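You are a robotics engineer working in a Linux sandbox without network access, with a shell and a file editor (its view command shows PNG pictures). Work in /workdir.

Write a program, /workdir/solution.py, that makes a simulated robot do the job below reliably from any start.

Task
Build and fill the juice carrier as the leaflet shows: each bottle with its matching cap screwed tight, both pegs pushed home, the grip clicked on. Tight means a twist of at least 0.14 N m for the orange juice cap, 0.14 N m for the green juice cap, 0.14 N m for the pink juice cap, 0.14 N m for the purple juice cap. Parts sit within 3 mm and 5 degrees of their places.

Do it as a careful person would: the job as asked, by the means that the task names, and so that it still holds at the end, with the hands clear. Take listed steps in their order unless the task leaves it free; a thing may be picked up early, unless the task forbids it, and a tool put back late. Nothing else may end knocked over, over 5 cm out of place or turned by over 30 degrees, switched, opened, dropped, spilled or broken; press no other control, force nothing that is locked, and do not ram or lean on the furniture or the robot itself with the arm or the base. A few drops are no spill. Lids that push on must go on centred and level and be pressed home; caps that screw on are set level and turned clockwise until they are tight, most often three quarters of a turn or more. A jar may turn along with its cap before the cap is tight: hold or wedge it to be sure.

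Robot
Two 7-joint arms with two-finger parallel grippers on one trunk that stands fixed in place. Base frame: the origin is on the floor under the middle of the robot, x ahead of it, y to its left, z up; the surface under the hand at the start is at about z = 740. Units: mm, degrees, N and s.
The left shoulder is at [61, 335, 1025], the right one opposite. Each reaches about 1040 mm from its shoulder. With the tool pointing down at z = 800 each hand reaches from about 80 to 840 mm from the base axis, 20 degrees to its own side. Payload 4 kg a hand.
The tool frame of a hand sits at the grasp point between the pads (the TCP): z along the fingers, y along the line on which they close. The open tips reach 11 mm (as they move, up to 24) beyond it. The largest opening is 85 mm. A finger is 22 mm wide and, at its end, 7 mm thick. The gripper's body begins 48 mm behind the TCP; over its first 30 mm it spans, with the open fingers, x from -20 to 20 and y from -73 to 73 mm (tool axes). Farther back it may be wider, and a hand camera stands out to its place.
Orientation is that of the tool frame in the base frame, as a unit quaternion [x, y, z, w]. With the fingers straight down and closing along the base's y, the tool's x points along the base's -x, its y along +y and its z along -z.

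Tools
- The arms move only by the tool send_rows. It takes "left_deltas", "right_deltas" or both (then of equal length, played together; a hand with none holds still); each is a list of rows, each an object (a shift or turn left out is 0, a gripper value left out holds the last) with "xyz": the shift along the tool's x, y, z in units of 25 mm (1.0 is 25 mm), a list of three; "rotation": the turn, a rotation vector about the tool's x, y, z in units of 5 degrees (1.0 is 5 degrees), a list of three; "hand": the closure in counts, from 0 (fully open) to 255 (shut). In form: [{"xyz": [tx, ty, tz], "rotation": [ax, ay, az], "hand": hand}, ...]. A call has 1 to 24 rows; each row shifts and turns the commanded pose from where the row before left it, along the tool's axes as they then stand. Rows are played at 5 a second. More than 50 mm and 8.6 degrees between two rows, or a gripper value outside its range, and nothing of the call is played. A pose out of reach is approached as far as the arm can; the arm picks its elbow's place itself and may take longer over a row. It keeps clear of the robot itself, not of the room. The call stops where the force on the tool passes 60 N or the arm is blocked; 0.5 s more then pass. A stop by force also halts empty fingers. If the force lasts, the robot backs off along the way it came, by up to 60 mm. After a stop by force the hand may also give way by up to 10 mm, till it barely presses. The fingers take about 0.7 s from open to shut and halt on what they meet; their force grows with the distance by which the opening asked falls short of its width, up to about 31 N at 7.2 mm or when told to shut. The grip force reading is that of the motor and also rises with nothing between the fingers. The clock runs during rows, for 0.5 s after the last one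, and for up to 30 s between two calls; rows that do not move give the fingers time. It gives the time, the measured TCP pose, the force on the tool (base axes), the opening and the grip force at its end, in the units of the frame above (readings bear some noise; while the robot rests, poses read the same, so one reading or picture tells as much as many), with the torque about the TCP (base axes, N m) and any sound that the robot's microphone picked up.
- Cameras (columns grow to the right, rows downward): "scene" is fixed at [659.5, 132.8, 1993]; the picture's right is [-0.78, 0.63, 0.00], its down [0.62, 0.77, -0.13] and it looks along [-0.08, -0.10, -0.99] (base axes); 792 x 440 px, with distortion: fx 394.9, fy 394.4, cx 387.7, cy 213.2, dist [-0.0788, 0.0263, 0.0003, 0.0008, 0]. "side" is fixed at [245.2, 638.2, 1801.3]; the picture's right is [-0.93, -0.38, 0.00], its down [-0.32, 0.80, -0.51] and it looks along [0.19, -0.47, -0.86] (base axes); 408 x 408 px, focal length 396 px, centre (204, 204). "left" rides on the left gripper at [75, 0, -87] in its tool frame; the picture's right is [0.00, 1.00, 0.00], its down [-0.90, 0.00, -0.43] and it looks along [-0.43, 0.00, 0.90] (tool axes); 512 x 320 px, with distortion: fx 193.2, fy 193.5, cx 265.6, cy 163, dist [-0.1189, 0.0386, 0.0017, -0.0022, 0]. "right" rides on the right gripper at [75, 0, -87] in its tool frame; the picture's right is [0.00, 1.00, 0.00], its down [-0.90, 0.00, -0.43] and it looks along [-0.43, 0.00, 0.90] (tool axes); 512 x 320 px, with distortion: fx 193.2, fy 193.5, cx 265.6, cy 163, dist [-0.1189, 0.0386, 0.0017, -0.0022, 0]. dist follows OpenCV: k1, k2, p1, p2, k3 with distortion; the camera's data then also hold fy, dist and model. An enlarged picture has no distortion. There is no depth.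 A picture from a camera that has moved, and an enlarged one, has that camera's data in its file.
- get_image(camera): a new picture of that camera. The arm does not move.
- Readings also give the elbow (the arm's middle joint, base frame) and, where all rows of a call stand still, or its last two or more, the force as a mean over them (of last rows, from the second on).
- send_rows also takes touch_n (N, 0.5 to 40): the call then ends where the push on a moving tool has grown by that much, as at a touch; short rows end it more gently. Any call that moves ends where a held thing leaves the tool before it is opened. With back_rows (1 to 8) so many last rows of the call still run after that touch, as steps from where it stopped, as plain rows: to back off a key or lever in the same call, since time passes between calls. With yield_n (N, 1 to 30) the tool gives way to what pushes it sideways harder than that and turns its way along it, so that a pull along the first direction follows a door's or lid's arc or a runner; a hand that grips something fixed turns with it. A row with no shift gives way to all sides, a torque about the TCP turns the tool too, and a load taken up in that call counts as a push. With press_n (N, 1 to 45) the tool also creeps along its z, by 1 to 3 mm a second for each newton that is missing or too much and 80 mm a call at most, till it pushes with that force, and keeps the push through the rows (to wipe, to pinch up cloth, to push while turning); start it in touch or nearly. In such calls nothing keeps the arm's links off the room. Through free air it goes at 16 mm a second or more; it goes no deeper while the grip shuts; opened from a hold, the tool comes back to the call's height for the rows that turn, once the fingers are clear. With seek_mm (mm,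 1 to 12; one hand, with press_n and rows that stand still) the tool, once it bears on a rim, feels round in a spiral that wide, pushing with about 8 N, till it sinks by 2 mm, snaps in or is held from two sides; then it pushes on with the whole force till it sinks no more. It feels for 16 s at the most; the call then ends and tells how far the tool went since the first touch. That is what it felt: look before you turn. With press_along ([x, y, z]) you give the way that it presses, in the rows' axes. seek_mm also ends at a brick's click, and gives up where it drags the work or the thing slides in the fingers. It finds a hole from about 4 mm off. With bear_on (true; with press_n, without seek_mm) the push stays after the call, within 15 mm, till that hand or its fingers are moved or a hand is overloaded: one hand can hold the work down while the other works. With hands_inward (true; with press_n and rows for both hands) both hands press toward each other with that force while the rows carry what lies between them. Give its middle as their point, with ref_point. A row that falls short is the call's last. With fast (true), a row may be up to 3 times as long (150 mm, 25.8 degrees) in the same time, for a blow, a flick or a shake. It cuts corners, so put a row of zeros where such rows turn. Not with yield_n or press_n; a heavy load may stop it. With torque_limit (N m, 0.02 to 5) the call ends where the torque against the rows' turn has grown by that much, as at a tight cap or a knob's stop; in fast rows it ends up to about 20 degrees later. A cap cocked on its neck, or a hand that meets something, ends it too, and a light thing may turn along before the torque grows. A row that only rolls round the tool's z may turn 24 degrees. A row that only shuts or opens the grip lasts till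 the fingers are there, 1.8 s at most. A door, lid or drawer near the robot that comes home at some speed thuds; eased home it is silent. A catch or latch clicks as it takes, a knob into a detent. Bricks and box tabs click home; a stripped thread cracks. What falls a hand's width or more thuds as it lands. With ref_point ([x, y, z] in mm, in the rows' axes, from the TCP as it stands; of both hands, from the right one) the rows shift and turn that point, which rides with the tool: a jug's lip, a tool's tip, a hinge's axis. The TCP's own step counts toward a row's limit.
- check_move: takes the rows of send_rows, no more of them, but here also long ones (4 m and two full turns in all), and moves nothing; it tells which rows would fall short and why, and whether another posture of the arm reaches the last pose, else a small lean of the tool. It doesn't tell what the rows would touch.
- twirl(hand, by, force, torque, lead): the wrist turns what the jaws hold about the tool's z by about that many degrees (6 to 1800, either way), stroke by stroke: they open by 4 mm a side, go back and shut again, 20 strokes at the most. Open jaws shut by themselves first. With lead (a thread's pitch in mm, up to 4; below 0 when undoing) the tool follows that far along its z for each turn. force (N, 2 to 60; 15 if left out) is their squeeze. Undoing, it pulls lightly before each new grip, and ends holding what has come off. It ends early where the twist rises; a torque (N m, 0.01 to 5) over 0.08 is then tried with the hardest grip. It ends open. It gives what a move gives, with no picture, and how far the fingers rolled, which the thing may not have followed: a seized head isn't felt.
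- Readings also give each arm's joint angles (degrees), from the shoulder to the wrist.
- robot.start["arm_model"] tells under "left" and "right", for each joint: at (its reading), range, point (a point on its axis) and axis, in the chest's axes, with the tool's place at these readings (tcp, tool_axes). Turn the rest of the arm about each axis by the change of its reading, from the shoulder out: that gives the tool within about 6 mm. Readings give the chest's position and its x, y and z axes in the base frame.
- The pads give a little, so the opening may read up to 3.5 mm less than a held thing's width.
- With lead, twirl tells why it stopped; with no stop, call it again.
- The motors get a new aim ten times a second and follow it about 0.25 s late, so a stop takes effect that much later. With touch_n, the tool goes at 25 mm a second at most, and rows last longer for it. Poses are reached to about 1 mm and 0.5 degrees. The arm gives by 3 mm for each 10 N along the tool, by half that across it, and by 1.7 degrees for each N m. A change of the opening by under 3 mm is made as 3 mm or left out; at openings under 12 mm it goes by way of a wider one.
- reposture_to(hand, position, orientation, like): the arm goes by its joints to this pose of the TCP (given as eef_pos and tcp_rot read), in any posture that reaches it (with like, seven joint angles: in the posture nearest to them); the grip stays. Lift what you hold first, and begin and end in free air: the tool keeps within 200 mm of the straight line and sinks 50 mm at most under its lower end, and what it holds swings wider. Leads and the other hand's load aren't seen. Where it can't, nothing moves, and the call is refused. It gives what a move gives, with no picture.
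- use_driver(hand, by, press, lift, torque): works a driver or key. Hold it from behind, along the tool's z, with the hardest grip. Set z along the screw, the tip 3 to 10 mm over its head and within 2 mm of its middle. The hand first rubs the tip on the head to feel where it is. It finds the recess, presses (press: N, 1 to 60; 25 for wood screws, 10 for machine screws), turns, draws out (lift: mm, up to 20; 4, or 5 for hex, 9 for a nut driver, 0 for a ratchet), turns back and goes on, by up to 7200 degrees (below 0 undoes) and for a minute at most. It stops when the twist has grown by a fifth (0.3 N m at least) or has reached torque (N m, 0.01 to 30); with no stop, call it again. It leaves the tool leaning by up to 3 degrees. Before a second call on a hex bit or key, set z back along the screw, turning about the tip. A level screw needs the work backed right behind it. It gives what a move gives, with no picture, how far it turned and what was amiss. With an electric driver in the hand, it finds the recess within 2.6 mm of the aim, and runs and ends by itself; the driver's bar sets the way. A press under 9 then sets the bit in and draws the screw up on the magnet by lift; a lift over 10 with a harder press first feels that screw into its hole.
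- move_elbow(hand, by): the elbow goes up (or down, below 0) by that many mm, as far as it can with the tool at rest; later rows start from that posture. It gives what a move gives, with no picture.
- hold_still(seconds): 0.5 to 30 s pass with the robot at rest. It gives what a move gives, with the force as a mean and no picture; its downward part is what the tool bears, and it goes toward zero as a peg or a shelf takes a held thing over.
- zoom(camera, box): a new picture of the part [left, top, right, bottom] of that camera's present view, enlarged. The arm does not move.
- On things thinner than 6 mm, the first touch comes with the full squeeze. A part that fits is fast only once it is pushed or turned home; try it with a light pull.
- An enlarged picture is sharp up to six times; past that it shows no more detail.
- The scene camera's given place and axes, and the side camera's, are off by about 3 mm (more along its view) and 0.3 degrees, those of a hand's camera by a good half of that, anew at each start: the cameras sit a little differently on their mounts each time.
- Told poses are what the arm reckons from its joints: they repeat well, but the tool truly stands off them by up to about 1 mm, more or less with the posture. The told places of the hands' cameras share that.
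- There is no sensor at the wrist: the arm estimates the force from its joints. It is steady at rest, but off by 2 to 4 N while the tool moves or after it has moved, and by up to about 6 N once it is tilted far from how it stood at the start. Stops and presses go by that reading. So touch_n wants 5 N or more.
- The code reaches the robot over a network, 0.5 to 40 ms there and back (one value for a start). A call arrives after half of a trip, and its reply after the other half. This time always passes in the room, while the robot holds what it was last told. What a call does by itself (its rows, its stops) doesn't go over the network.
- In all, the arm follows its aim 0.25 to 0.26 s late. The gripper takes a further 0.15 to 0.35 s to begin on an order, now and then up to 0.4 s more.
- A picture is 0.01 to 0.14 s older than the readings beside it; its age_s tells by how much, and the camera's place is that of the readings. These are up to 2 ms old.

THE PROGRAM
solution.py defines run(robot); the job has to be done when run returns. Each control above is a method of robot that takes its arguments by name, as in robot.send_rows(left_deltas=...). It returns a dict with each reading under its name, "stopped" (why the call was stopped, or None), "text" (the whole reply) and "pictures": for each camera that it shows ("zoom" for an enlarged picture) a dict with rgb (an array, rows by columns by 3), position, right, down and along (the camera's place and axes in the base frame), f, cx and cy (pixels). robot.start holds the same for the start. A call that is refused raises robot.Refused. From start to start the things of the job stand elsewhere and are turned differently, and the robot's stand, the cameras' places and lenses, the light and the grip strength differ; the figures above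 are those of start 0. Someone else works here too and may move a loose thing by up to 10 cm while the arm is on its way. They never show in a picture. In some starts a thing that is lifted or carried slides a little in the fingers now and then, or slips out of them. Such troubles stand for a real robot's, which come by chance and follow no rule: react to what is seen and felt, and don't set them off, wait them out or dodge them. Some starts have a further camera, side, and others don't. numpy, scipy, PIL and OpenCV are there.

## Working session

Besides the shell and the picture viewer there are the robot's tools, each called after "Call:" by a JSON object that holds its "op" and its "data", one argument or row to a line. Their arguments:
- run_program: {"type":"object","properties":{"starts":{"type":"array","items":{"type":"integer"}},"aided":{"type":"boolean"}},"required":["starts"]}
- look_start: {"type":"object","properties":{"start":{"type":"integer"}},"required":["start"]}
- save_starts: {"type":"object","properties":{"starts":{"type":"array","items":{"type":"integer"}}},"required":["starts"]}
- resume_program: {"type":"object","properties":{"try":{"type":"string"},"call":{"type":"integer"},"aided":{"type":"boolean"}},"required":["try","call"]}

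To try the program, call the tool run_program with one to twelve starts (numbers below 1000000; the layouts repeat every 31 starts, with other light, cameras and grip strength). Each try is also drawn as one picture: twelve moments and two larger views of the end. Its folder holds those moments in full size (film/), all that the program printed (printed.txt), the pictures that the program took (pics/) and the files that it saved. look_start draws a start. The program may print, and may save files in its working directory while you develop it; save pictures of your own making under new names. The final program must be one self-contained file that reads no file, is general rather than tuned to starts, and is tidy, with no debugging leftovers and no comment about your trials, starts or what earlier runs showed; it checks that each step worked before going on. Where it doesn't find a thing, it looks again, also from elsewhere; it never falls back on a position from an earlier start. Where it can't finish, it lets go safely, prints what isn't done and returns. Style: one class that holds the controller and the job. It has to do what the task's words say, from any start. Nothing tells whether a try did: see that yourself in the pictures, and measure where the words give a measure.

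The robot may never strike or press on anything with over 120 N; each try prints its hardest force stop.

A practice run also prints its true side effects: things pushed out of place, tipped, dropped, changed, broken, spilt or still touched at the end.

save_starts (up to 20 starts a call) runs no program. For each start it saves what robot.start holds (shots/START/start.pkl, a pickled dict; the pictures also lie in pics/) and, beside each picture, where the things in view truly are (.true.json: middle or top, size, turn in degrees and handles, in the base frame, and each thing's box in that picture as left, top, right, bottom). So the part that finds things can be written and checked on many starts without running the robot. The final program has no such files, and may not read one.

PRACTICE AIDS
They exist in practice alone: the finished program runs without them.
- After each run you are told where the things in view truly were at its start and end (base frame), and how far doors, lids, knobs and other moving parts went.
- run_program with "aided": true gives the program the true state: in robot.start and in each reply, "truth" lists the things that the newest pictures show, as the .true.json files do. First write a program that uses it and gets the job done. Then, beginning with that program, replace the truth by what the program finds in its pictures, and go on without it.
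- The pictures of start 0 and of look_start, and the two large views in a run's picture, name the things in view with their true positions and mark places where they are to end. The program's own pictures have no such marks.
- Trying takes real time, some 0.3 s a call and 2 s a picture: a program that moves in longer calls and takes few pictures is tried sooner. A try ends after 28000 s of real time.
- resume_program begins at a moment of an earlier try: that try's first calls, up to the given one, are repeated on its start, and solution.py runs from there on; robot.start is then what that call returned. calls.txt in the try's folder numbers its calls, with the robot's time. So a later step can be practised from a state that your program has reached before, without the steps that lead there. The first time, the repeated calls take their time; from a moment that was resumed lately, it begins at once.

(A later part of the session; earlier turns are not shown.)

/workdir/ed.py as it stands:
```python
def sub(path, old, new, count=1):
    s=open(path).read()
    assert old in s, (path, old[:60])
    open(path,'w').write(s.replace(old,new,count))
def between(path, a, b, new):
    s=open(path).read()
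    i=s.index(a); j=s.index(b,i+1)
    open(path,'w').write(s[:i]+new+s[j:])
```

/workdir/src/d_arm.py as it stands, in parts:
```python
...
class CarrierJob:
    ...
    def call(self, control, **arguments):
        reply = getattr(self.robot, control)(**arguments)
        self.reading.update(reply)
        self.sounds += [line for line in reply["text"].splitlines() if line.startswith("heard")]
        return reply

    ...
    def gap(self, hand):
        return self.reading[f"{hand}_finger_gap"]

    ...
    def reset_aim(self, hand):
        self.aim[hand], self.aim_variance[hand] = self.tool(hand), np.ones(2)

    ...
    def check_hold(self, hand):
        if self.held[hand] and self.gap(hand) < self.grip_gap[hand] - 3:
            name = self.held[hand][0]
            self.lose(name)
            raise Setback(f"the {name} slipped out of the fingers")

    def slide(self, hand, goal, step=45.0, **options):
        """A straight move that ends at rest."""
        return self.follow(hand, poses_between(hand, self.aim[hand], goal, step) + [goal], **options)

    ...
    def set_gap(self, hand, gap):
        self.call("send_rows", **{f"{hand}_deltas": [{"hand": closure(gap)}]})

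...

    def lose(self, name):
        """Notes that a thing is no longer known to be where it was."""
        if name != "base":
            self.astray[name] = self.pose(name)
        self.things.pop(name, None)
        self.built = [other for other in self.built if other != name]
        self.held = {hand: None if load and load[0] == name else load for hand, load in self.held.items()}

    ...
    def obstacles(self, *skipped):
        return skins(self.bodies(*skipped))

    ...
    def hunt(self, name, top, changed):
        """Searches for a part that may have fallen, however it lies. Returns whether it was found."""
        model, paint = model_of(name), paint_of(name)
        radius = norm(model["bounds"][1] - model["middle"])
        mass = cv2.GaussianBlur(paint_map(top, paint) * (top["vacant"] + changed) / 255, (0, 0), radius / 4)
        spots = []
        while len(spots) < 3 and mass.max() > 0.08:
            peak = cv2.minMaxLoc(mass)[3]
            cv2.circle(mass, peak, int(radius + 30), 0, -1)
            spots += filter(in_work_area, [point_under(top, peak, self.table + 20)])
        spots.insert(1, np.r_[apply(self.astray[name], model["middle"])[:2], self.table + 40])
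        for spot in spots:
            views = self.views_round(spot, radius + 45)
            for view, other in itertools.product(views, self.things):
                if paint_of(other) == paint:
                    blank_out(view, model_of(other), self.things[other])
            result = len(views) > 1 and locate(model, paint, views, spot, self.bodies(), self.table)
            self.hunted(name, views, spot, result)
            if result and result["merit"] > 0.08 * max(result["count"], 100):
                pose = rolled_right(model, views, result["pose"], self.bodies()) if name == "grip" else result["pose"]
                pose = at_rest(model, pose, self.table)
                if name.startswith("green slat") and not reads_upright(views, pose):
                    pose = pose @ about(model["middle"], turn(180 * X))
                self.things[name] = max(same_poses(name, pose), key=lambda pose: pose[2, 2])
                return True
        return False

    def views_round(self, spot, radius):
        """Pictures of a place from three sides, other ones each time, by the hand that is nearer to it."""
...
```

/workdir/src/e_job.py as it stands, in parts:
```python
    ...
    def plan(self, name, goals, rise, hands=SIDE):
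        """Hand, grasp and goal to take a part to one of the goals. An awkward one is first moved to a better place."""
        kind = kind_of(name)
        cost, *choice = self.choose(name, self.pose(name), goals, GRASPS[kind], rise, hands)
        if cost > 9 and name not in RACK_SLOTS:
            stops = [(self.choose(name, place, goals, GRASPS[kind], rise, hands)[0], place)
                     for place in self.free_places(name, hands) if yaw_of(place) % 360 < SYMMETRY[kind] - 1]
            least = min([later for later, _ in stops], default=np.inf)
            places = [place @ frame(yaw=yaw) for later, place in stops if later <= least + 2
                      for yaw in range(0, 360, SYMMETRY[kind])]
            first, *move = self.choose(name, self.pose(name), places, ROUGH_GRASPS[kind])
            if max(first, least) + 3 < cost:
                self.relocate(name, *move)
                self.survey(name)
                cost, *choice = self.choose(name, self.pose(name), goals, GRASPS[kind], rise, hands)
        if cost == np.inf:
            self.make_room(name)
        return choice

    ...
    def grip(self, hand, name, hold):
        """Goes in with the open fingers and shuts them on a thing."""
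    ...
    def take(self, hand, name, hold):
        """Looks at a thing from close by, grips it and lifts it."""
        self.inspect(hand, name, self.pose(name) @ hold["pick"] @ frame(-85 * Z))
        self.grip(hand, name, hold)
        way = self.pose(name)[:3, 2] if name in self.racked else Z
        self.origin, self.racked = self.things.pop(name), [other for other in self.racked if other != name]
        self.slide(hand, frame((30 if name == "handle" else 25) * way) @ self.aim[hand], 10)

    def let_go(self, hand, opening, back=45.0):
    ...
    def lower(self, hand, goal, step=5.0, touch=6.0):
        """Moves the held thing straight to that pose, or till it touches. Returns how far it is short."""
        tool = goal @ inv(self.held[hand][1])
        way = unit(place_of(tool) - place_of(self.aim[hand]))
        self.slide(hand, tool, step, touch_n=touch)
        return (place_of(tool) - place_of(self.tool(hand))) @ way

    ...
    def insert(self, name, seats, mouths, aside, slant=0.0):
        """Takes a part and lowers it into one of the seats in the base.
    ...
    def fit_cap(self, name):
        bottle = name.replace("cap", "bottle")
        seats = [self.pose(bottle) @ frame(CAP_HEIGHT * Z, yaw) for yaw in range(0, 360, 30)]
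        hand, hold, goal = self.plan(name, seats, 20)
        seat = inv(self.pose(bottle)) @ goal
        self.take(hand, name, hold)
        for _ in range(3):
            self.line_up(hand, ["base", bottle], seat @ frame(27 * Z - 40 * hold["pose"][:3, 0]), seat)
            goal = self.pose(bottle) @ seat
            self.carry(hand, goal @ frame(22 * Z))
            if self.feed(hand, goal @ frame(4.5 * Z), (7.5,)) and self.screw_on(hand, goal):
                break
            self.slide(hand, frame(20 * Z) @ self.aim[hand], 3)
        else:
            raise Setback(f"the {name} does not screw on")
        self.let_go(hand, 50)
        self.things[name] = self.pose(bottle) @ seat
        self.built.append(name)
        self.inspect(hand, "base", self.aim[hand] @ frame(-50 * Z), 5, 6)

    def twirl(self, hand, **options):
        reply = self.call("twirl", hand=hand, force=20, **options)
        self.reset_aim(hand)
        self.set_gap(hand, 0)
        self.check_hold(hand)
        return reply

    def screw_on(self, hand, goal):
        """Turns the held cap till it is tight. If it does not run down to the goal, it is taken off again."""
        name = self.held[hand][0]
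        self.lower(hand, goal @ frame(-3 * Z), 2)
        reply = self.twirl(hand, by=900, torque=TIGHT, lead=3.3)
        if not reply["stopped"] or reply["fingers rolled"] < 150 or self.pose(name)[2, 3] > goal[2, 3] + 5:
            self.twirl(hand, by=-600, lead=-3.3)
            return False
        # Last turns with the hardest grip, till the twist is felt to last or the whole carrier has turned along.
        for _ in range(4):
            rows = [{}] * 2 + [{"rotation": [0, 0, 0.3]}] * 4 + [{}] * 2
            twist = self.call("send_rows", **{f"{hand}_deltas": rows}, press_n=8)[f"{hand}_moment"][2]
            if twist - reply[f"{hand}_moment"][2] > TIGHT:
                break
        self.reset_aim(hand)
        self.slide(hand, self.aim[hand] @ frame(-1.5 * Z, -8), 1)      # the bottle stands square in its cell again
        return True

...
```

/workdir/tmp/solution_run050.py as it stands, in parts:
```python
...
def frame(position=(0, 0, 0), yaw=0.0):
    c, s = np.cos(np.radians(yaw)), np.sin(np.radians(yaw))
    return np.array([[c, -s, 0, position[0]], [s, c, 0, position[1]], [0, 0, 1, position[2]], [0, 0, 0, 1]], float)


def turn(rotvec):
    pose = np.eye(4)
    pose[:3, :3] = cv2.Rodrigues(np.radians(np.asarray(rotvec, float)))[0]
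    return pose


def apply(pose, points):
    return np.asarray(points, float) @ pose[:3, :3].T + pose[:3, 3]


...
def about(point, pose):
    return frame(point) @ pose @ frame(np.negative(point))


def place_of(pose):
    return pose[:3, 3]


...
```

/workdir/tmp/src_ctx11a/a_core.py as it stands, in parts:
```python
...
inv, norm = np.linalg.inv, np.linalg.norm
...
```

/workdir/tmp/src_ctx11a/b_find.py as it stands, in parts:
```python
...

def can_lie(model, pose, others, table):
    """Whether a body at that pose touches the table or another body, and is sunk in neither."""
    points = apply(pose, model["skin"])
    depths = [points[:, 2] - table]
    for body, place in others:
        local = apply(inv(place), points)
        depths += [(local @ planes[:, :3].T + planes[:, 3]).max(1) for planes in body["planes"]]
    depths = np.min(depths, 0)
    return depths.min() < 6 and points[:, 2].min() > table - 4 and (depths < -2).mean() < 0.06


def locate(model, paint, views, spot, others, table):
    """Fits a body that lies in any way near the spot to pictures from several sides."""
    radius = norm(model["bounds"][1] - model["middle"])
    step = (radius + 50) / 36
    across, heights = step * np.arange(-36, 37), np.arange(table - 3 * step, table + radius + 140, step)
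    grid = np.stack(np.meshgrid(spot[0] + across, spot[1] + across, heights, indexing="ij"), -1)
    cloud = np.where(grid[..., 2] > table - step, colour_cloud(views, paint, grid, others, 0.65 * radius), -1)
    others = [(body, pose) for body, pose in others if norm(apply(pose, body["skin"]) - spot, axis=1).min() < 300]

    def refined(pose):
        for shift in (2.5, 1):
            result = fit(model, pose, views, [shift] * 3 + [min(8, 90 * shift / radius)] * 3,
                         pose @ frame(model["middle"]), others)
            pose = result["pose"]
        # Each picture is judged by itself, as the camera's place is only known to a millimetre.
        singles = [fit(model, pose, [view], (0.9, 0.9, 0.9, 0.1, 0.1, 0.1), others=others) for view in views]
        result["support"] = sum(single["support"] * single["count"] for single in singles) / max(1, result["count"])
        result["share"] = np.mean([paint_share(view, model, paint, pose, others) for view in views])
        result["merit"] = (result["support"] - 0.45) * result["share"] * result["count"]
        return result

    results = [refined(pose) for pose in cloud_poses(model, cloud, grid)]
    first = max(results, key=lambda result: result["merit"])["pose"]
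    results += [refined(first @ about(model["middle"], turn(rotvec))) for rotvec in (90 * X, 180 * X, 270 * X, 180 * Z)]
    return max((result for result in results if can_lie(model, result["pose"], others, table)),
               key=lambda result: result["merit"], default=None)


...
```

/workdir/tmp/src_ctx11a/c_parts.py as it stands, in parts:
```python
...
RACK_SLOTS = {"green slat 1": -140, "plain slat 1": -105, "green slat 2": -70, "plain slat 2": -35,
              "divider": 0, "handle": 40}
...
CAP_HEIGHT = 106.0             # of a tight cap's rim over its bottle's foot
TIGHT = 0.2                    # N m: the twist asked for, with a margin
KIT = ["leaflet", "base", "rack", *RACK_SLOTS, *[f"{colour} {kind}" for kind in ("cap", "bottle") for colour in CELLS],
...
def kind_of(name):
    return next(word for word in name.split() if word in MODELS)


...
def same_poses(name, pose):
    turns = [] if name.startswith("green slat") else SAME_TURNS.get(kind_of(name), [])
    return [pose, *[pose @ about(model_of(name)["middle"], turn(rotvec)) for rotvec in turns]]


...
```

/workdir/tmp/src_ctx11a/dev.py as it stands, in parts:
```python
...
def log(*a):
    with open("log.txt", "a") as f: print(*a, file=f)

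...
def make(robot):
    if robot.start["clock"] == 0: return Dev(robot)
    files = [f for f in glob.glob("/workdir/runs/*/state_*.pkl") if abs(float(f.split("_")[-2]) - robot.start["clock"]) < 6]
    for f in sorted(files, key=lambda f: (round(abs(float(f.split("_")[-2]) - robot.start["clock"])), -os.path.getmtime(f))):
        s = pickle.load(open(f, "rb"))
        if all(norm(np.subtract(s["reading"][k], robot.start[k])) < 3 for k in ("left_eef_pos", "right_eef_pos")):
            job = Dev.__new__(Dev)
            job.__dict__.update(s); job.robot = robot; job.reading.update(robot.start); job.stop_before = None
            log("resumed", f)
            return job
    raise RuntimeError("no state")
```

```bash
cd /workdir
cat > tmp/e1.py <<'EOF'
import sys; sys.path.insert(0,'/workdir')
from ed import sub, between
B,D,E='/workdir/src/b_find.py','/workdir/src/d_arm.py','/workdir/src/e_job.py'
between(B,'def can_lie(','def locate(','''def can_lie(model, pose, others, table):
    """Whether a body at that pose touches the table or another body, and is sunk in nothing but a bottle's neck."""
    points = apply(pose, model["skin"])
    depths, necks = [points[:, 2] - table], []
    for body, place in others:
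        local = apply(inv(place), points)
        for k, planes in enumerate(body["planes"]):
            (necks if k in body["bare"] else depths).append((local @ planes[:, :3].T + planes[:, 3]).max(1))
    return np.min(depths + necks) < 6 and depths[0].min() > -4 and (np.min(depths, 0) < -2).mean() < 0.06


''')
sub(B,'''    step = (radius + 50) / 36
    across, heights = step * np.arange(-36, 37), np.arange(table - 3 * step, table + radius + 140, step)
''','''    step, top = (radius + 50) / 36, max(table + 140, spot[2]) + radius
    across, heights = step * np.arange(-36, 37), np.arange(table - 3 * step, top, step)
''')
sub(D,'''        spots.insert(1, np.r_[apply(self.astray[name], model["middle"])[:2], self.table + 40])
''','''        last, points = apply(self.astray[name], model["middle"]), self.obstacles()
        perch = points[norm((points - last)[:, :2], axis=1) < 25, 2].max(initial=0)
        spots.insert(1, np.r_[last[:2], self.table + 40])
        if self.table + 100 < perch < last[2] + radius:
            spots.insert(0, np.r_[last[:2], perch])
''')
sub(D,'''                self.things[name] = max(same_poses(name, pose), key=lambda pose: pose[2, 2])
                return True
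''','''                self.things[name] = max(same_poses(name, pose), key=lambda pose: pose[2, 2])
                if self.is_on_neck(name):
                    self.things[name] = frame(place_of(pose))
                return True
''')
sub(D,'''    def lose(self, name):
''','''    def is_on_neck(self, name):
        """Whether it is a cap that sits about level on its own bottle, and so may be screwed on."""
        bottle = name.replace("cap", "bottle")
        if kind_of(name) != "cap" or bottle not in self.built:
            return False
        pose = inv(self.pose(bottle)) @ self.pose(name)
        return norm(place_of(pose) - CAP_HEIGHT * Z) < 12 and pose[2, 2] > 0.94

    def lose(self, name):
''')
sub(E,'if cost > 9 and name not in RACK_SLOTS:','if cost > 9 and name not in RACK_SLOTS and not self.is_on_neck(name):')
sub(E,'''        self.grip(hand, name, hold)
        way = self.pose(name)[:3, 2] if name in self.racked else Z
''','''        self.grip(hand, name, hold)
        if self.is_on_neck(name):
            self.unscrew(hand)
        way = self.pose(name)[:3, 2] if name in self.racked else Z
''')
sub(E,'self.screw_on(hand, goal):','self.screw_on(hand, goal, hold):')
between(E,'    def twirl(self, hand, **options):','        # Last turns with the hardest grip','''    def regrip(self, hand, tool):
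        """Takes the cap anew from that pose, while it sits on the neck."""
        self.set_gap(hand, 50)
        self.slide(hand, tool, 3, touch_n=8)
        self.set_gap(hand, 0)
        self.check_hold(hand)

    def unscrew(self, hand):
        self.call("twirl", hand=hand, by=-600, force=20, lead=-PITCH)
        self.reset_aim(hand)
        self.set_gap(hand, 0)
        self.check_hold(hand)

    def screw_on(self, hand, goal, hold):
        """Turns the held cap till it is tight. If it does not run down its thread, it is taken off again.

        The tool is first set square over the neck, as a leaning one climbs off the cap while it turns.
        """
        name, square = self.held[hand][0], goal @ hold["pose"]
        self.lower(hand, goal @ frame(-3 * Z), 2)
        self.regrip(hand, frame(3.5 * Z) @ square)
        self.held[hand] = name, inv(hold["pose"])
        reply = self.call("twirl", hand=hand, by=900, force=20, torque=TIGHT, lead=PITCH)
        self.reset_aim(hand)
        self.regrip(hand, frame((square - self.aim[hand])[2, 3] * Z) @ self.aim[hand])
        if "twist" not in str(reply["stopped"]) or reply["fingers rolled"] < 270:
            self.unscrew(hand)
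            return False
''')
sub('/workdir/src/c_parts.py','TIGHT = 0.2 ','PITCH = 3.3                    # of the caps\' thread\nTIGHT = 0.2 ')
EOF
cp -r src tmp/src_ctx11b && python3 tmp/e1.py && ./final.sh && cat src/y.py && sed -n 60,175p src/dev.py | grep -n "def \|^class\|^def" && sed -n 1,14p src/z2.py && grep -n -A14 "def hunted" src/dev.py
```

```text
ok 2213


def run(robot):
    print(os.getcwd())
    make(robot).run()
5:    def overview(self):
14:    def found(self, name, view, pose, merit, anywhere):
20:    def survey(self, name):
27:    def tell(self):
38:    def picture(self, camera, *a, **k):
44:    def draw(self, name, views, res):
58:    def dump(self, **k):
62:    def hunted(self, name, views, spot, res):
67:    def seen(self, name, views, res):
80:    def state(self):
87:    def mark(self, label):
92:    def attempt(self, title, action):
95:        def loud():
106:def make(robot):


FAULTS = {31016: {"plain slat 1": (2, 0), "plain slat 2": (-2, 0), "green slat 1": (3, 0), "green slat 2": (-3, 0)},
          7132: {"plain slat 1": (-2.5, 0), "plain slat 2": (5, 0), "green slat 1": (1.5, 1.2), "green slat 2": (-1.5, -1.5)},
          21713: {"plain slat 1": ("swing", 45, 6), "green slat 2": ("swing", 12, -6)},
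          12404: {"plain slat 1": ("leave", 45, 6), "green slat 2": ("swing", 24, 6)},
          9303: {"plain slat 2": ("leave", 45, -6), "green slat 1": ("leave", 18, 6)},
          15511: {"divider": ("swing", 35, 7)},
          18612: {"divider": (3, 0), "plain slat 1": (0, 2), "plain slat 2": (0, -2), "green slat 1": ("leave", 18, -6)}}

class Faulty(Probe):
    stop_before = None
    def rel(self, hand, label): pass
    def ease_in(self, hand, start, depth, radius):
121:    def hunted(self, name, views, spot, res):
122-        if views: self.draw("hunt " + name, views, res)
123-        self.dump(name=name, views=views, spot=spot, new=res and res["pose"], truth=getattr(self, "truth", []))
124-        log(f"  f{self.n:03d} HUNT {name} at {spot.round()} views {len(views)}:", res and f"sup {res['support']:.2f}/{res['count']} col {res['share']:.2f} mid {apply(res['pose'], model_of(name)['middle']).round(1)} up {res['pose'][2, :3].round(2)}", f"cpu {time.process_time():.0f}")
125-
126-    def seen(self, name, views, res):
127-        self.draw(name, views, res)
128-        old = self.pose(name)
129-        self.dump(name=name, views=views, old=old, new=res["pose"])
130-        who = traceback.extract_stack()[-2].name
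131-        who = traceback.extract_stack()[-4].name if who == "refine" else who
132-        c = frame(model_of(name)["middle"])
133-        d = inv(old @ c) @ res["pose"] @ c
134-        if who == "check_load":
135-            t = self.tool(next(h for h in SIDE if self.held[h] and self.held[h][0] == name)) @ frame(16 * Z)
```

```bash
cd /workdir && sed -n 146,175p src/dev.py | cut -c1-200; grep -n "getcwd\|START" src/z.py src/z2.py src/x.py | cut -c1-200; tail -5 src/z2.py
```

```text
    def mark(self, label):
        log(f"== {label} call {self.ncalls} clock {self.reading['clock']} real {time.time() - T0:.0f} cpu {time.process_time():.0f}")
        with open(f"state_{self.reading['clock']:.1f}_{self.ncalls}.pkl", "wb") as f:
            pickle.dump(self.state(), f)

    def attempt(self, title, action):
        self.mark(title)
        if title == self.stop_before: raise SystemExit
        def loud():
            try: action()
            except Exception as e:
                log("!!", title, repr(e))
                if not isinstance(e, (Setback, self.robot.Refused)):
                    log(traceback.format_exc()); raise Setback("BUG " + repr(e))
                raise
        return super().attempt(title, loud)

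T0 = time.time()

def make(robot):
    if robot.start["clock"] == 0: return Dev(robot)
    files = [f for f in glob.glob("/workdir/runs/*/state_*.pkl") if abs(float(f.split("_")[-2]) - robot.start["clock"]) < 6]
    for f in sorted(files, key=lambda f: (round(abs(float(f.split("_")[-2]) - robot.start["clock"])), -os.path.getmtime(f))):
        s = pickle.load(open(f, "rb"))
        if all(norm(np.subtract(s["reading"][k], robot.start[k])) < 3 for k in ("left_eef_pos", "right_eef_pos")):
            job = Dev.__new__(Dev)
            job.__dict__.update(s); job.robot = robot; job.reading.update(robot.start); job.stop_before = None
            log("resumed", f)
            return job
    raise RuntimeError("no state")
src/z2.py:20:        fault = FAULTS.get(int(os.getcwd().split("start")[-1]), {}).pop(name, None)
src/x.py:65:    Chaos.odds = PLANS.get(int(os.getcwd().split("start")[-1]), {})
        return super().feed(hand, goal, mouths)


def run(robot):
    Faulty(robot).run()
```

```bash
cd /workdir && cat > src/z4.py <<'EOF'


FAULTS = {
    50003: {"purple cap": ("drop", 0, 0, 0), "pink cap": ("screwed",), "orange cap": ("tilt", 5), "green cap": ("reject",), "grip": ("drop", 0, 0, 0)},
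    51151: {"purple cap": ("screwed",), "pink cap": ("drop", 0, 0, 8), "orange cap": ("reject",), "green cap": ("screwed",), "grip": ("drop", 0, 0, 7)},
    52299: {"purple cap": ("tilt", -5), "pink cap": ("tilt", 8), "orange cap": ("drop", 0, 0, 4), "green cap": ("drop", 0, 0, 0), "peg 1": ("mouth",)},
    54595: {"plain slat 1": ("drop", 0, 0, 4), "green slat 2": ("drop", 0, 0, 0), "divider": ("drop", 0, 0, 0), "purple bottle": ("drop", 0, 0, 4),
            "green bottle": ("drop", 0, 0, 0), "handle": ("drop", 0, 0, 0), "peg 2": ("mouth",), "grip": ("drop", 0, 0, 3)},
    58039: {"purple cap": ("drop", 4, 0, 6), "grip": ("drop", 0, 25, 7)},
    61483: {"green cap": ("drop", 40, 0, 13)},
    62631: {"pink cap": ("drop", 25, 0, 10)},
}

class Faulty(Dev):
    def fault(self, hand, *kinds):
        plan = FAULTS.get(int(os.getcwd().split("start")[-1]), {})
        name = self.held[hand] and self.held[hand][0]
        if name in plan and plan[name][0] in kinds:
            log("## FAULT", name, plan[name])
            return plan.pop(name)

    def release(self, hand, back):
        self.set_gap(hand, self.gap(hand) + 12)
        self.slide(hand, self.aim[hand] @ frame(-back * Z), 10)
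        self.set_gap(hand, 0)
        self.check_hold(hand)

    def ease_in(self, hand, start, depth, radius):
        fault = self.fault(hand, "drop")
        if fault:
            tool = frame(fault[3] * Z) @ start @ inv(self.held[hand][1]) @ frame((-fault[1], fault[2], 0))
            self.slide(hand, tool, 10)
            self.release(hand, 22)
        return super().ease_in(hand, start, depth, radius)

    def feed(self, hand, goal, mouths):
        fault = self.fault(hand, "tilt")
        if fault:
            name, held = self.held[hand]
            self.held[hand] = name, about(apply(held, 7 * Z), turn(fault[1] * Y)) @ held
        return super().feed(hand, goal, mouths)

    def squeeze(self, hand, home):
        if self.fault(hand, "mouth"): self.release(hand, 30)
        return super().squeeze(hand, home)

    def call(self, control, **a):
        before = self.tool(a["hand"]) if control == "twirl" else None
        r = super().call(control, **a)
        if control == "twirl":
            log("      from", place_of(before).round(1), "drift", place_of(self.tool(a["hand"]) - before).round(1), "gap", self.gap(a["hand"]))
        if control == "twirl" and a["by"] > 0:
            fault = self.fault(a["hand"], "screwed", "reject")
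            if fault == ("reject",): r = {**r, "fingers rolled": 100}
            elif fault:
                self.reset_aim(a["hand"]); self.set_gap(a["hand"], 45); self.release(a["hand"], 18)
        return r


def run(robot):
    Faulty(robot).run()
EOF
./build.sh dev.py z4.py
```

```text
ok 0.7
```

Call:
{"op": "run_program", "data": {
  "starts": [71815,50003,51151,52299,54595,58039,61483,62631],
  "aided": false
}}

```text
start 71815: the program ran to its end; ended at 1556 s after 773 calls; force stops 0; side effects: none; picture: runs/055_start71815/film.png
truly, at the start (base frame, mm): carrier base middle [539.0, -54.0, 779.0], turned 177.0 degrees; plain slat middle [625.0, 274.0, 767.0], turned -99.0 degrees; green slat middle [590.0, 280.0, 767.0], turned -99.0 degrees; plain slat middle [694.0, 263.0, 767.0], turned -99.0 degrees; green slat middle [659.0, 268.0, 767.0], turned -99.0 degrees; cross divider middle [728.0, 257.0, 782.0], turned -99.0 degrees; handle board middle [768.0, 251.0, 844.0], turned -99.0 degrees; locking peg middle [670.0, 381.0, 748.0], turned -34.0 degrees; locking peg middle [634.0, 110.0, 748.0], turned -25.0 degrees; mango juice bottle middle [712.0, -306.0, 799.0], turned -67.0 degrees; lime juice bottle middle [651.0, -213.0, 799.0], turned 167.0 degrees; guava juice bottle middle [684.0, -106.0, 799.0], turned -151.0 degrees; grape juice bottle middle [540.0, -194.0, 799.0], turned 97.0 degrees; orange juice cap middle [832.0, -255.0, 747.0], turned -95.0 degrees; green juice cap middle [654.0, -504.0, 747.0], turned 100.0 degrees; pink juice cap middle [640.0, -286.0, 747.0], turned 167.0 degrees
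truly, at the end (base frame, mm): carrier base middle [446.0, 1.0, 779.0], turned -83.0 degrees; plain slat middle [384.0, -7.0, 767.0], turned -83.0 degrees; green slat middle [384.0, -8.0, 797.0], turned -83.0 degrees; plain slat middle [509.0, 8.0, 767.0], turned -83.0 degrees; green slat middle [508.0, 9.0, 797.0], turned -83.0 degrees; cross divider middle [447.0, 0.0, 782.0], turned -173.0 degrees; handle board middle [446.0, 0.0, 844.0], turned -83.0 degrees; locking peg middle [437.0, 70.0, 800.0], turned 97.0 degrees; locking peg middle [455.0, -70.0, 800.0], turned -84.0 degrees; mango juice bottle middle [484.0, -26.0, 811.0], turned 6.0 degrees; lime juice bottle middle [477.0, 37.0, 811.0], turned -174.0 degrees; guava juice bottle middle [408.0, 28.0, 811.0], turned -84.0 degrees; grape juice bottle middle [418.0, -34.0, 811.0], turned -174.0 degrees; orange juice cap middle [484.0, -26.0, 865.0], turned -60.0 degrees; green juice cap middle [477.0, 37.0, 865.0], turned 105.0 degrees; pink juice cap middle [408.0, 28.0, 865.0], turned 143.0 degrees
The carrier is built and filled.

start 50003: the program ran to its end; ended at 2462 s after 1049 calls; force stops 0; side effects: cr peg1 on the floor; picture: runs/055_start50003/film.png
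truly, at the start (base frame, mm): carrier base middle [422.0, -170.0, 779.0], turned -35.0 degrees; plain slat middle [633.0, 298.0, 767.0], turned -101.0 degrees; green slat middle [598.0, 304.0, 767.0], turned -101.0 degrees; plain slat middle [702.0, 284.0, 767.0], turned -101.0 degrees; green slat middle [667.0, 291.0, 767.0], turned -101.0 degrees; cross divider middle [736.0, 278.0, 782.0], turned -101.0 degrees; handle board middle [775.0, 270.0, 844.0], turned -101.0 degrees; locking peg middle [556.0, 567.0, 748.0], turned 132.0 degrees; locking peg middle [511.0, 270.0, 748.0], turned -5.0 degrees; mango juice bottle middle [533.0, 94.0, 799.0], turned -21.0 degrees; lime juice bottle middle [693.0, 60.0, 799.0], turned -17.0 degrees; guava juice bottle middle [769.0, -467.0, 799.0], turned 80.0 degrees; grape juice bottle middle [690.0, -120.0, 799.0], turned 160.0 degrees; orange juice cap middle [571.0, -277.0, 747.0], turned -49.0 degrees; green juice cap middle [694.0, -192.0, 747.0], turned 100.0 degrees; pink juice cap middle [697.0, -333.0, 747.0], turned 83.0 degrees
truly, at the end (base frame, mm): carrier base middle [510.0, 50.0, 779.0], turned -140.0 degrees; plain slat middle [470.0, 98.0, 767.0], turned 40.0 degrees; green slat middle [469.0, 98.0, 797.0], turned 40.0 degrees; plain slat middle [551.0, 2.0, 767.0], turned 40.0 degrees; green slat middle [550.0, 2.0, 797.0], turned 40.0 degrees; cross divider middle [510.0, 50.0, 782.0], turned -50.0 degrees; handle board middle [510.0, 50.0, 844.0], turned -140.0 degrees; locking peg middle [563.0, 96.0, 800.0], turned 40.0 degrees; locking peg middle [382.0, -2.0, 8.0], turned 150.0 degrees; mango juice bottle middle [508.0, 3.0, 811.0], turned 129.0 degrees; lime juice bottle middle [557.0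, 45.0, 811.0], turned 129.0 degrees; guava juice bottle middle [512.0, 96.0, 811.0], turned -141.0 degrees; grape juice bottle middle [463.0, 55.0, 811.0], turned -51.0 degrees; orange juice cap middle [512.0, 96.0, 865.0], turned -37.0 degrees; green juice cap middle [463.0, 55.0, 865.0], turned 17.0 degrees; pink juice cap middle [508.0, 3.0, 865.0], turned -44.0 degrees
purple cap: the purple cap slipped out of the fingers
purple cap: the base is not where it was
pink cap: the pink cap slipped out of the fingers
peg 2: there was no room to grip the peg 2
peg 2: there was no room to grip the peg 2
peg 2: there was no room to grip the peg 2
peg 2: there was no room to grip the peg 2
peg 2: there was no room to grip the peg 2
peg 2: there was no room to grip the peg 2
peg 2: there was no room to grip the peg 2
peg 2: there was no room to grip the peg 2
peg 2: there was no room to grip the peg 2
peg 2: the peg 2 is nowhere to be seen
peg 2: the peg 2 is nowhere to be seen
peg 2: the peg 2 is nowhere to be seen
Not done: peg 2, pressing the pegs, grip, clicking the grip.

start 51151: the program ran to its end; ended at 2068 s after 810 calls; force stops 0; side effects: cr handle on the floor; picture: runs/055_start51151/film.png
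truly, at the start (base frame, mm): carrier base middle [597.0, 28.0, 779.0], turned 74.0 degrees; plain slat middle [644.0, 234.0, 767.0], turned -89.0 degrees; green slat middle [609.0, 234.0, 767.0], turned -89.0 degrees; plain slat middle [714.0, 235.0, 767.0], turned -89.0 degrees; green slat middle [679.0, 234.0, 767.0], turned -89.0 degrees; cross divider middle [749.0, 235.0, 782.0], turned -89.0 degrees; handle board middle [789.0, 235.0, 844.0], turned -89.0 degrees; locking peg middle [419.0, 110.0, 748.0], turned -38.0 degrees; locking peg middle [637.0, 333.0, 748.0], turned 8.0 degrees; mango juice bottle middle [723.0, -161.0, 799.0], turned -4.0 degrees; lime juice bottle middle [616.0, -385.0, 799.0], turned -167.0 degrees; guava juice bottle middle [545.0, -147.0, 799.0], turned -101.0 degrees; grape juice bottle middle [762.0, -29.0, 799.0], turned 178.0 degrees; orange juice cap middle [642.0, -294.0, 747.0], turned -58.0 degrees; green juice cap middle [804.0, -162.0, 747.0], turned 47.0 degrees; pink juice cap middle [636.0, -207.0, 747.0], turned 29.0 degrees
truly, at the end (base frame, mm): carrier base middle [446.0, 26.0, 779.0], turned 142.0 degrees; plain slat middle [407.0, -24.0, 767.0], turned -38.0 degrees; green slat middle [407.0, -23.0, 797.0], turned -38.0 degrees; plain slat middle [485.0, 75.0, 767.0], turned -38.0 degrees; green slat middle [485.0, 75.0, 797.0], turned -38.0 degrees; cross divider middle [446.0, 25.0, 782.0], turned 52.0 degrees; handle board middle [231.0, -120.0, 39.0], turned 135.0 degrees; locking peg middle [385.0, 119.0, 748.0], turned -19.0 degrees; locking peg middle [637.0, 333.0, 748.0], turned 8.0 degrees; mango juice bottle middle [492.0, 32.0, 811.0], turned 140.0 degrees; lime juice bottle middle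 [442.0, 71.0, 811.0], turned -40.0 degrees; guava juice bottle middle [402.0, 20.0, 811.0], turned -40.0 degrees; grape juice bottle middle [450.0, -20.0, 811.0], turned -130.0 degrees; orange juice cap middle [492.0, 32.0, 865.0], turned 137.0 degrees; green juice cap middle [442.0, 71.0, 865.0], turned -127.0 degrees; pink juice cap middle [402.0, 20.0, 865.0], turned 168.0 degrees
purple cap: the purple cap slipped out of the fingers
purple cap: the purple cap is nowhere to be seen
pink cap: the pink cap slipped out of the fingers
pink cap: the base is not where it was
green cap: the green cap slipped out of the fingers
handle: the left hand did not get to its goal
drawing back: the left hand did not get to its goal
drawing back: the left arm finds no way into another posture
drawing back: the left arm finds no way into another posture
Not done: handle, peg 1, peg 2, pressing the pegs, grip, clicking the grip.

start 52299: the program ran to its end; ended at 2542 s after 1198 calls; force stops 0; side effects: none; picture: runs/055_start52299/film.png
truly, at the start (base frame, mm): carrier base middle [709.0, 112.0, 779.0], turned -81.0 degrees; plain slat middle [560.0, 326.0, 767.0], turned -83.0 degrees; green slat middle [526.0, 322.0, 767.0], turned -83.0 degrees; plain slat middle [630.0, 334.0, 767.0], turned -83.0 degrees; green slat middle [595.0, 330.0, 767.0], turned -83.0 degrees; cross divider middle [665.0, 338.0, 782.0], turned -83.0 degrees; handle board middle [704.0, 342.0, 844.0], turned -83.0 degrees; locking peg middle [567.0, 226.0, 748.0], turned -170.0 degrees; locking peg middle [777.0, 474.0, 748.0], turned 18.0 degrees; mango juice bottle middle [704.0, -121.0, 799.0], turned 63.0 degrees; lime juice bottle middle [571.0, 70.0,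 799.0], turned 169.0 degrees; guava juice bottle middle [636.0, -19.0, 799.0], turned 112.0 degrees; grape juice bottle middle [678.0, -371.0, 799.0], turned 155.0 degrees; orange juice cap middle [663.0, -219.0, 747.0], turned 41.0 degrees; green juice cap middle [587.0, -372.0, 747.0], turned -125.0 degrees; pink juice cap middle [392.0, -131.0, 747.0], turned -127.0 degrees
truly, at the end (base frame, mm): carrier base middle [429.0, -77.0, 779.0], turned 35.0 degrees; plain slat middle [465.0, -129.0, 767.0], turned 35.0 degrees; green slat middle [466.0, -128.0, 797.0], turned 35.0 degrees; plain slat middle [394.0, -26.0, 767.0], turned 35.0 degrees; green slat middle [394.0, -26.0, 797.0], turned 35.0 degrees; cross divider middle [429.0, -78.0, 782.0], turned 125.0 degrees; handle board middle [704.0, 342.0, 844.0], turned -83.0 degrees; locking peg middle [567.0, 226.0, 748.0], turned -170.0 degrees; locking peg middle [777.0, 474.0, 748.0], turned 18.0 degrees; mango juice bottle middle [438.0, -32.0, 811.0], turned -144.0 degrees; lime juice bottle middle [384.0, -68.0, 811.0], turned -54.0 degrees; guava juice bottle middle [423.0, -125.0, 811.0], turned -55.0 degrees; grape juice bottle middle [474.0, -87.0, 811.0], turned -57.0 degrees; orange juice cap middle [454.0, 451.0, 747.0], turned -105.0 degrees; green juice cap middle [587.0, -372.0, 747.0], turned -125.0 degrees; pink juice cap middle [423.0, -125.0, 865.0], turned -3.0 degrees
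orange cap: the orange cap slipped out of the fingers
orange cap: the orange cap is nowhere to be seen
orange cap: the base is not where it was
orange cap: the orange cap does not screw on
orange cap: the orange cap does not screw on
orange cap: the orange cap does not screw on
orange cap: the orange cap does not screw on
orange cap: the orange cap does not screw on
orange cap: the orange cap does not screw on
orange cap: the orange cap does not screw on
orange cap: the orange cap does not screw on
orange cap: the orange cap does not screw on
Not done: orange cap, green cap, handle, peg 1, peg 2, pressing the pegs, grip, clicking the grip.

start 54595: the program ran to its end; ended at 1140 s after 461 calls; force stops 0; side effects: none; picture: runs/055_start54595/film.png
truly, at the start (base frame, mm): carrier base middle [621.0, 45.0, 779.0], turned -133.0 degrees; plain slat middle [512.0, 263.0, 767.0], turned -96.0 degrees; green slat middle [478.0, 267.0, 767.0], turned -96.0 degrees; plain slat middle [582.0, 256.0, 767.0], turned -96.0 degrees; green slat middle [547.0, 260.0, 767.0], turned -96.0 degrees; cross divider middle [617.0, 253.0, 782.0], turned -96.0 degrees; handle board middle [657.0, 248.0, 844.0], turned -96.0 degrees; locking peg middle [812.0, 329.0, 748.0], turned -2.0 degrees; locking peg middle [527.0, 434.0, 748.0], turned 2.0 degrees; mango juice bottle middle [591.0, -102.0, 799.0], turned -87.0 degrees; lime juice bottle middle [387.0, -142.0, 799.0], turned 122.0 degrees; guava juice bottle middle [783.0, 76.0, 799.0], turned 172.0 degrees; grape juice bottle middle [589.0, -396.0, 799.0], turned 117.0 degrees; orange juice cap middle [762.0, -395.0, 747.0], turned -52.0 degrees; green juice cap middle [663.0, -169.0,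 747.0], turned 28.0 degrees; pink juice cap middle [555.0, -212.0, 747.0], turned 103.0 degrees
truly, at the end (base frame, mm): carrier base middle [419.0, 20.0, 779.0], turned -75.0 degrees; plain slat middle [359.0, 4.0, 767.0], turned -75.0 degrees; green slat middle [477.0, 267.0, 767.0], turned -96.0 degrees; plain slat middle [582.0, 256.0, 767.0], turned -96.0 degrees; green slat middle [547.0, 260.0, 767.0], turned -96.0 degrees; cross divider middle [617.0, 253.0, 782.0], turned -96.0 degrees; handle board middle [657.0, 248.0, 844.0], turned -96.0 degrees; locking peg middle [812.0, 329.0, 748.0], turned -2.0 degrees; locking peg middle [527.0, 434.0, 748.0], turned 2.0 degrees; mango juice bottle middle [591.0, -102.0, 799.0], turned -87.0 degrees; lime juice bottle middle [387.0, -142.0, 799.0], turned 122.0 degrees; guava juice bottle middle [783.0, 76.0, 799.0], turned 172.0 degrees; grape juice bottle middle [589.0, -396.0, 799.0], turned 117.0 degrees; orange juice cap middle [762.0, -395.0, 747.0], turned -52.0 degrees; green juice cap middle [663.0, -169.0, 747.0], turned 28.0 degrees; pink juice cap middle [555.0, -212.0, 747.0], turned 103.0 degrees
placing the base: the fingers met something beside the base
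plain slat 1: the plain slat 1 slipped out of the fingers
plain slat 1: the plain slat 1 is nowhere to be seen
plain slat 1: the plain slat 1 is nowhere to be seen
plain slat 1: the plain slat 1 is nowhere to be seen
plain slat 1: the plain slat 1 is nowhere to be seen
plain slat 1: the plain slat 1 is nowhere to be seen
plain slat 1: the plain slat 1 is nowhere to be seen
plain slat 1: the plain slat 1 is nowhere to be seen
plain slat 1: the plain slat 1 is nowhere to be seen
plain slat 1: the plain slat 1 is nowhere to be seen
plain slat 1: the plain slat 1 is nowhere to be seen
plain slat 1: the plain slat 1 is nowhere to be seen
Not done: plain slat 1, plain slat 2, green slat 1, green slat 2, divider, purple bottle, pink bottle, orange bottle, green bottle, purple cap, pink cap, orange cap, green cap, handle, peg 1, peg 2, pressing the pegs, grip, clicking the grip.

start 58039: the program ran to its end; ended at 1800 s after 846 calls; force stops 0; side effects: cr grape cap on the floor; picture: runs/055_start58039/film.png
truly, at the start (base frame, mm): carrier base middle [690.0, 71.0, 779.0], turned 93.0 degrees; plain slat middle [628.0, 249.0, 767.0], turned -77.0 degrees; green slat middle [594.0, 241.0, 767.0], turned -77.0 degrees; plain slat middle [696.0, 265.0, 767.0], turned -77.0 degrees; green slat middle [662.0, 257.0, 767.0], turned -77.0 degrees; cross divider middle [730.0, 273.0, 782.0], turned -77.0 degrees; handle board middle [769.0, 282.0, 844.0], turned -77.0 degrees; locking peg middle [618.0, 409.0, 748.0], turned 111.0 degrees; locking peg middle [713.0, 428.0, 748.0], turned -94.0 degrees; mango juice bottle middle [761.0, -165.0, 799.0], turned -12.0 degrees; lime juice bottle middle [414.0, -248.0, 799.0], turned 23.0 degrees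; guava juice bottle middle [743.0, -82.0, 799.0], turned -79.0 degrees; grape juice bottle middle [535.0, -199.0, 799.0], turned -3.0 degrees; orange juice cap middle [442.0, -467.0, 747.0], turned 179.0 degrees; green juice cap middle [440.0, 38.0, 747.0], turned -64.0 degrees; pink juice cap middle [657.0, -106.0, 747.0], turned 19.0 degrees
truly, at the end (base frame, mm): carrier base middle [441.0, 2.0, 779.0], turned 106.0 degrees; plain slat middle [381.0, -15.0, 767.0], turned -74.0 degrees; green slat middle [381.0, -15.0, 797.0], turned -74.0 degrees; plain slat middle [501.0, 19.0, 767.0], turned -74.0 degrees; green slat middle [501.0, 19.0, 797.0], turned -74.0 degrees; cross divider middle [441.0, 2.0, 782.0], turned 16.0 degrees; handle board middle [769.0, 283.0, 844.0], turned -77.0 degrees; locking peg middle [618.0, 409.0, 748.0], turned 111.0 degrees; locking peg middle [713.0, 428.0, 748.0], turned -94.0 degrees; mango juice bottle middle [482.0, -20.0, 811.0], turned 16.0 degrees; lime juice bottle middle [464.0, 41.0, 811.0], turned 105.0 degrees; guava juice bottle middle [400.0, 24.0, 811.0], turned 16.0 degrees; grape juice bottle middle [418.0, -37.0, 811.0], turned 17.0 degrees; orange juice cap middle [442.0, -467.0, 747.0], turned 179.0 degrees; green juice cap middle [481.0, 224.0, 747.0], turned -33.0 degrees; pink juice cap middle [657.0, -106.0, 747.0], turned 19.0 degrees
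purple cap: the purple cap slipped out of the fingers
purple cap: the purple cap is nowhere to be seen
purple cap: the purple cap is nowhere to be seen
purple cap: the purple cap is nowhere to be seen
purple cap: the purple cap is nowhere to be seen
purple cap: the purple cap is nowhere to be seen
purple cap: the purple cap is nowhere to be seen
purple cap: the purple cap is nowhere to be seen
purple cap: the purple cap is nowhere to be seen
purple cap: the purple cap is nowhere to be seen
purple cap: the purple cap is nowhere to be seen
purple cap: the purple cap is nowhere to be seen
Not done: purple cap, pink cap, orange cap, green cap, handle, peg 1, peg 2, pressing the pegs, grip, clicking the grip.

start 61483: the program ran to its end; ended at 2354 s after 977 calls; force stops 0; side effects: none; picture: runs/055_start61483/film.png
truly, at the start (base frame, mm): carrier base middle [757.0, -130.0, 779.0], turned 157.0 degrees; plain slat middle [612.0, 120.0, 767.0], turned -93.0 degrees; green slat middle [577.0, 122.0, 767.0], turned -93.0 degrees; plain slat middle [682.0, 117.0, 767.0], turned -93.0 degrees; green slat middle [647.0, 119.0, 767.0], turned -93.0 degrees; cross divider middle [717.0, 115.0, 782.0], turned -93.0 degrees; handle board middle [757.0, 113.0, 844.0], turned -93.0 degrees; locking peg middle [634.0, 219.0, 748.0], turned 162.0 degrees; locking peg middle [760.0, 395.0, 748.0], turned 131.0 degrees; mango juice bottle middle [458.0, -14.0, 799.0], turned 175.0 degrees; lime juice bottle middle [591.0, -312.0, 799.0], turned -85.0 degrees; guava juice bottle middle [603.0, -594.0, 799.0], turned 29.0 degrees; grape juice bottle middle [597.0, -205.0, 799.0], turned 133.0 degrees; orange juice cap middle [663.0, -480.0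, 747.0], turned 47.0 degrees; green juice cap middle [755.0, -402.0, 747.0], turned -101.0 degrees; pink juice cap middle [687.0, -296.0, 747.0], turned 63.0 degrees
truly, at the end (base frame, mm): carrier base middle [447.0, 5.0, 779.0], turned 92.0 degrees; plain slat middle [385.0, 3.0, 767.0], turned -88.0 degrees; green slat middle [385.0, 2.0, 797.0], turned -88.0 degrees; plain slat middle [510.0, 7.0, 767.0], turned -88.0 degrees; green slat middle [510.0, 7.0, 797.0], turned -88.0 degrees; cross divider middle [448.0, 5.0, 782.0], turned 2.0 degrees; handle board middle [757.0, 114.0, 844.0], turned -93.0 degrees; locking peg middle [634.0, 219.0, 748.0], turned 162.0 degrees; locking peg middle [760.0, 395.0, 748.0], turned 131.0 degrees; mango juice bottle middle [482.0, -25.0, 811.0], turned -90.0 degrees; lime juice bottle middle [480.0, 37.0, 811.0], turned 1.0 degrees; guava juice bottle middle [413.0, 35.0, 811.0], turned 91.0 degrees; grape juice bottle middle [415.0, -28.0, 811.0], turned -180.0 degrees; orange juice cap middle [482.0, -25.0, 865.0], turned 17.0 degrees; green juice cap middle [447.0, 30.0, 777.0], turned -82.0 degrees; pink juice cap middle [413.0, 35.0, 865.0], turned 3.0 degrees
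green cap: the green cap slipped out of the fingers
green cap: the green cap is nowhere to be seen
green cap: the green cap is nowhere to be seen
green cap: the green cap is nowhere to be seen
green cap: the green cap is nowhere to be seen
green cap: the green cap is nowhere to be seen
green cap: the green cap is nowhere to be seen
green cap: the green cap is nowhere to be seen
green cap: the green cap is nowhere to be seen
green cap: the green cap is nowhere to be seen
green cap: the green cap is nowhere to be seen
green cap: the green cap is nowhere to be seen
Not done: green cap, handle, peg 1, peg 2, pressing the pegs, grip, clicking the grip.

start 62631: the program ran to its end; ended at 2024 s after 898 calls; force stops 0; side effects: cr guava cap is still touched; picture: runs/055_start62631/film.png
truly, at the start (base frame, mm): carrier base middle [697.0, 38.0, 779.0], turned -156.0 degrees; plain slat middle [671.0, 229.0, 767.0], turned -85.0 degrees; green slat middle [636.0, 226.0, 767.0], turned -85.0 degrees; plain slat middle [741.0, 235.0, 767.0], turned -85.0 degrees; green slat middle [706.0, 232.0, 767.0], turned -85.0 degrees; cross divider middle [776.0, 238.0, 782.0], turned -85.0 degrees; handle board middle [816.0, 242.0, 844.0], turned -85.0 degrees; locking peg middle [491.0, 160.0, 748.0], turned 175.0 degrees; locking peg middle [480.0, 326.0, 748.0], turned 49.0 degrees; mango juice bottle middle [554.0, 30.0, 799.0], turned -90.0 degrees; lime juice bottle middle [691.0, -400.0, 799.0], turned 67.0 degrees; guava juice bottle middle [788.0, -115.0, 799.0], turned -52.0 degrees; grape juice bottle middle [499.0, -85.0, 799.0], turned -18.0 degrees; orange juice cap middle [582.0, -151.0, 747.0], turned 60.0 degrees; green juice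 cap middle [577.0, -293.0, 747.0], turned 56.0 degrees; pink juice cap middle [685.0, -182.0, 747.0], turned 142.0 degrees
truly, at the end (base frame, mm): carrier base middle [405.0, 37.0, 779.0], turned -78.0 degrees; plain slat middle [344.0, 25.0, 767.0], turned -78.0 degrees; green slat middle [344.0, 25.0, 797.0], turned -78.0 degrees; plain slat middle [467.0, 50.0, 767.0], turned -78.0 degrees; green slat middle [466.0, 50.0, 797.0], turned -78.0 degrees; cross divider middle [405.0, 37.0, 782.0], turned 12.0 degrees; handle board middle [815.0, 242.0, 844.0], turned -85.0 degrees; locking peg middle [491.0, 160.0, 748.0], turned 175.0 degrees; locking peg middle [480.0, 326.0, 748.0], turned 49.0 degrees; mango juice bottle middle [444.0, 13.0, 811.0], turned 13.0 degrees; lime juice bottle middle [432.0, 75.0, 811.0], turned 102.0 degrees; guava juice bottle middle [366.0, 61.0, 811.0], turned 12.0 degrees; grape juice bottle middle [380.0, 0.0, 811.0], turned 10.0 degrees; orange juice cap middle [582.0, -151.0, 747.0], turned 60.0 degrees; green juice cap middle [577.0, -293.0, 747.0], turned 56.0 degrees; pink juice cap middle [124.0, -25.0, 158.0], turned -119.0 degrees
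pink cap: the pink cap slipped out of the fingers
pink cap: the pink cap is nowhere to be seen
pink cap: the pink cap is nowhere to be seen
pink cap: the pink cap is nowhere to be seen
pink cap: the pink cap is nowhere to be seen
pink cap: the pink cap is nowhere to be seen
pink cap: the pink cap is nowhere to be seen
pink cap: the pink cap is nowhere to be seen
pink cap: the pink cap is nowhere to be seen
pink cap: the pink cap is nowhere to be seen
pink cap: the pink cap is nowhere to be seen
pink cap: the pink cap is nowhere to be seen
Not done: pink cap, orange cap, green cap, handle, peg 1, peg 2, pressing the pegs, grip, clicking the grip.
```

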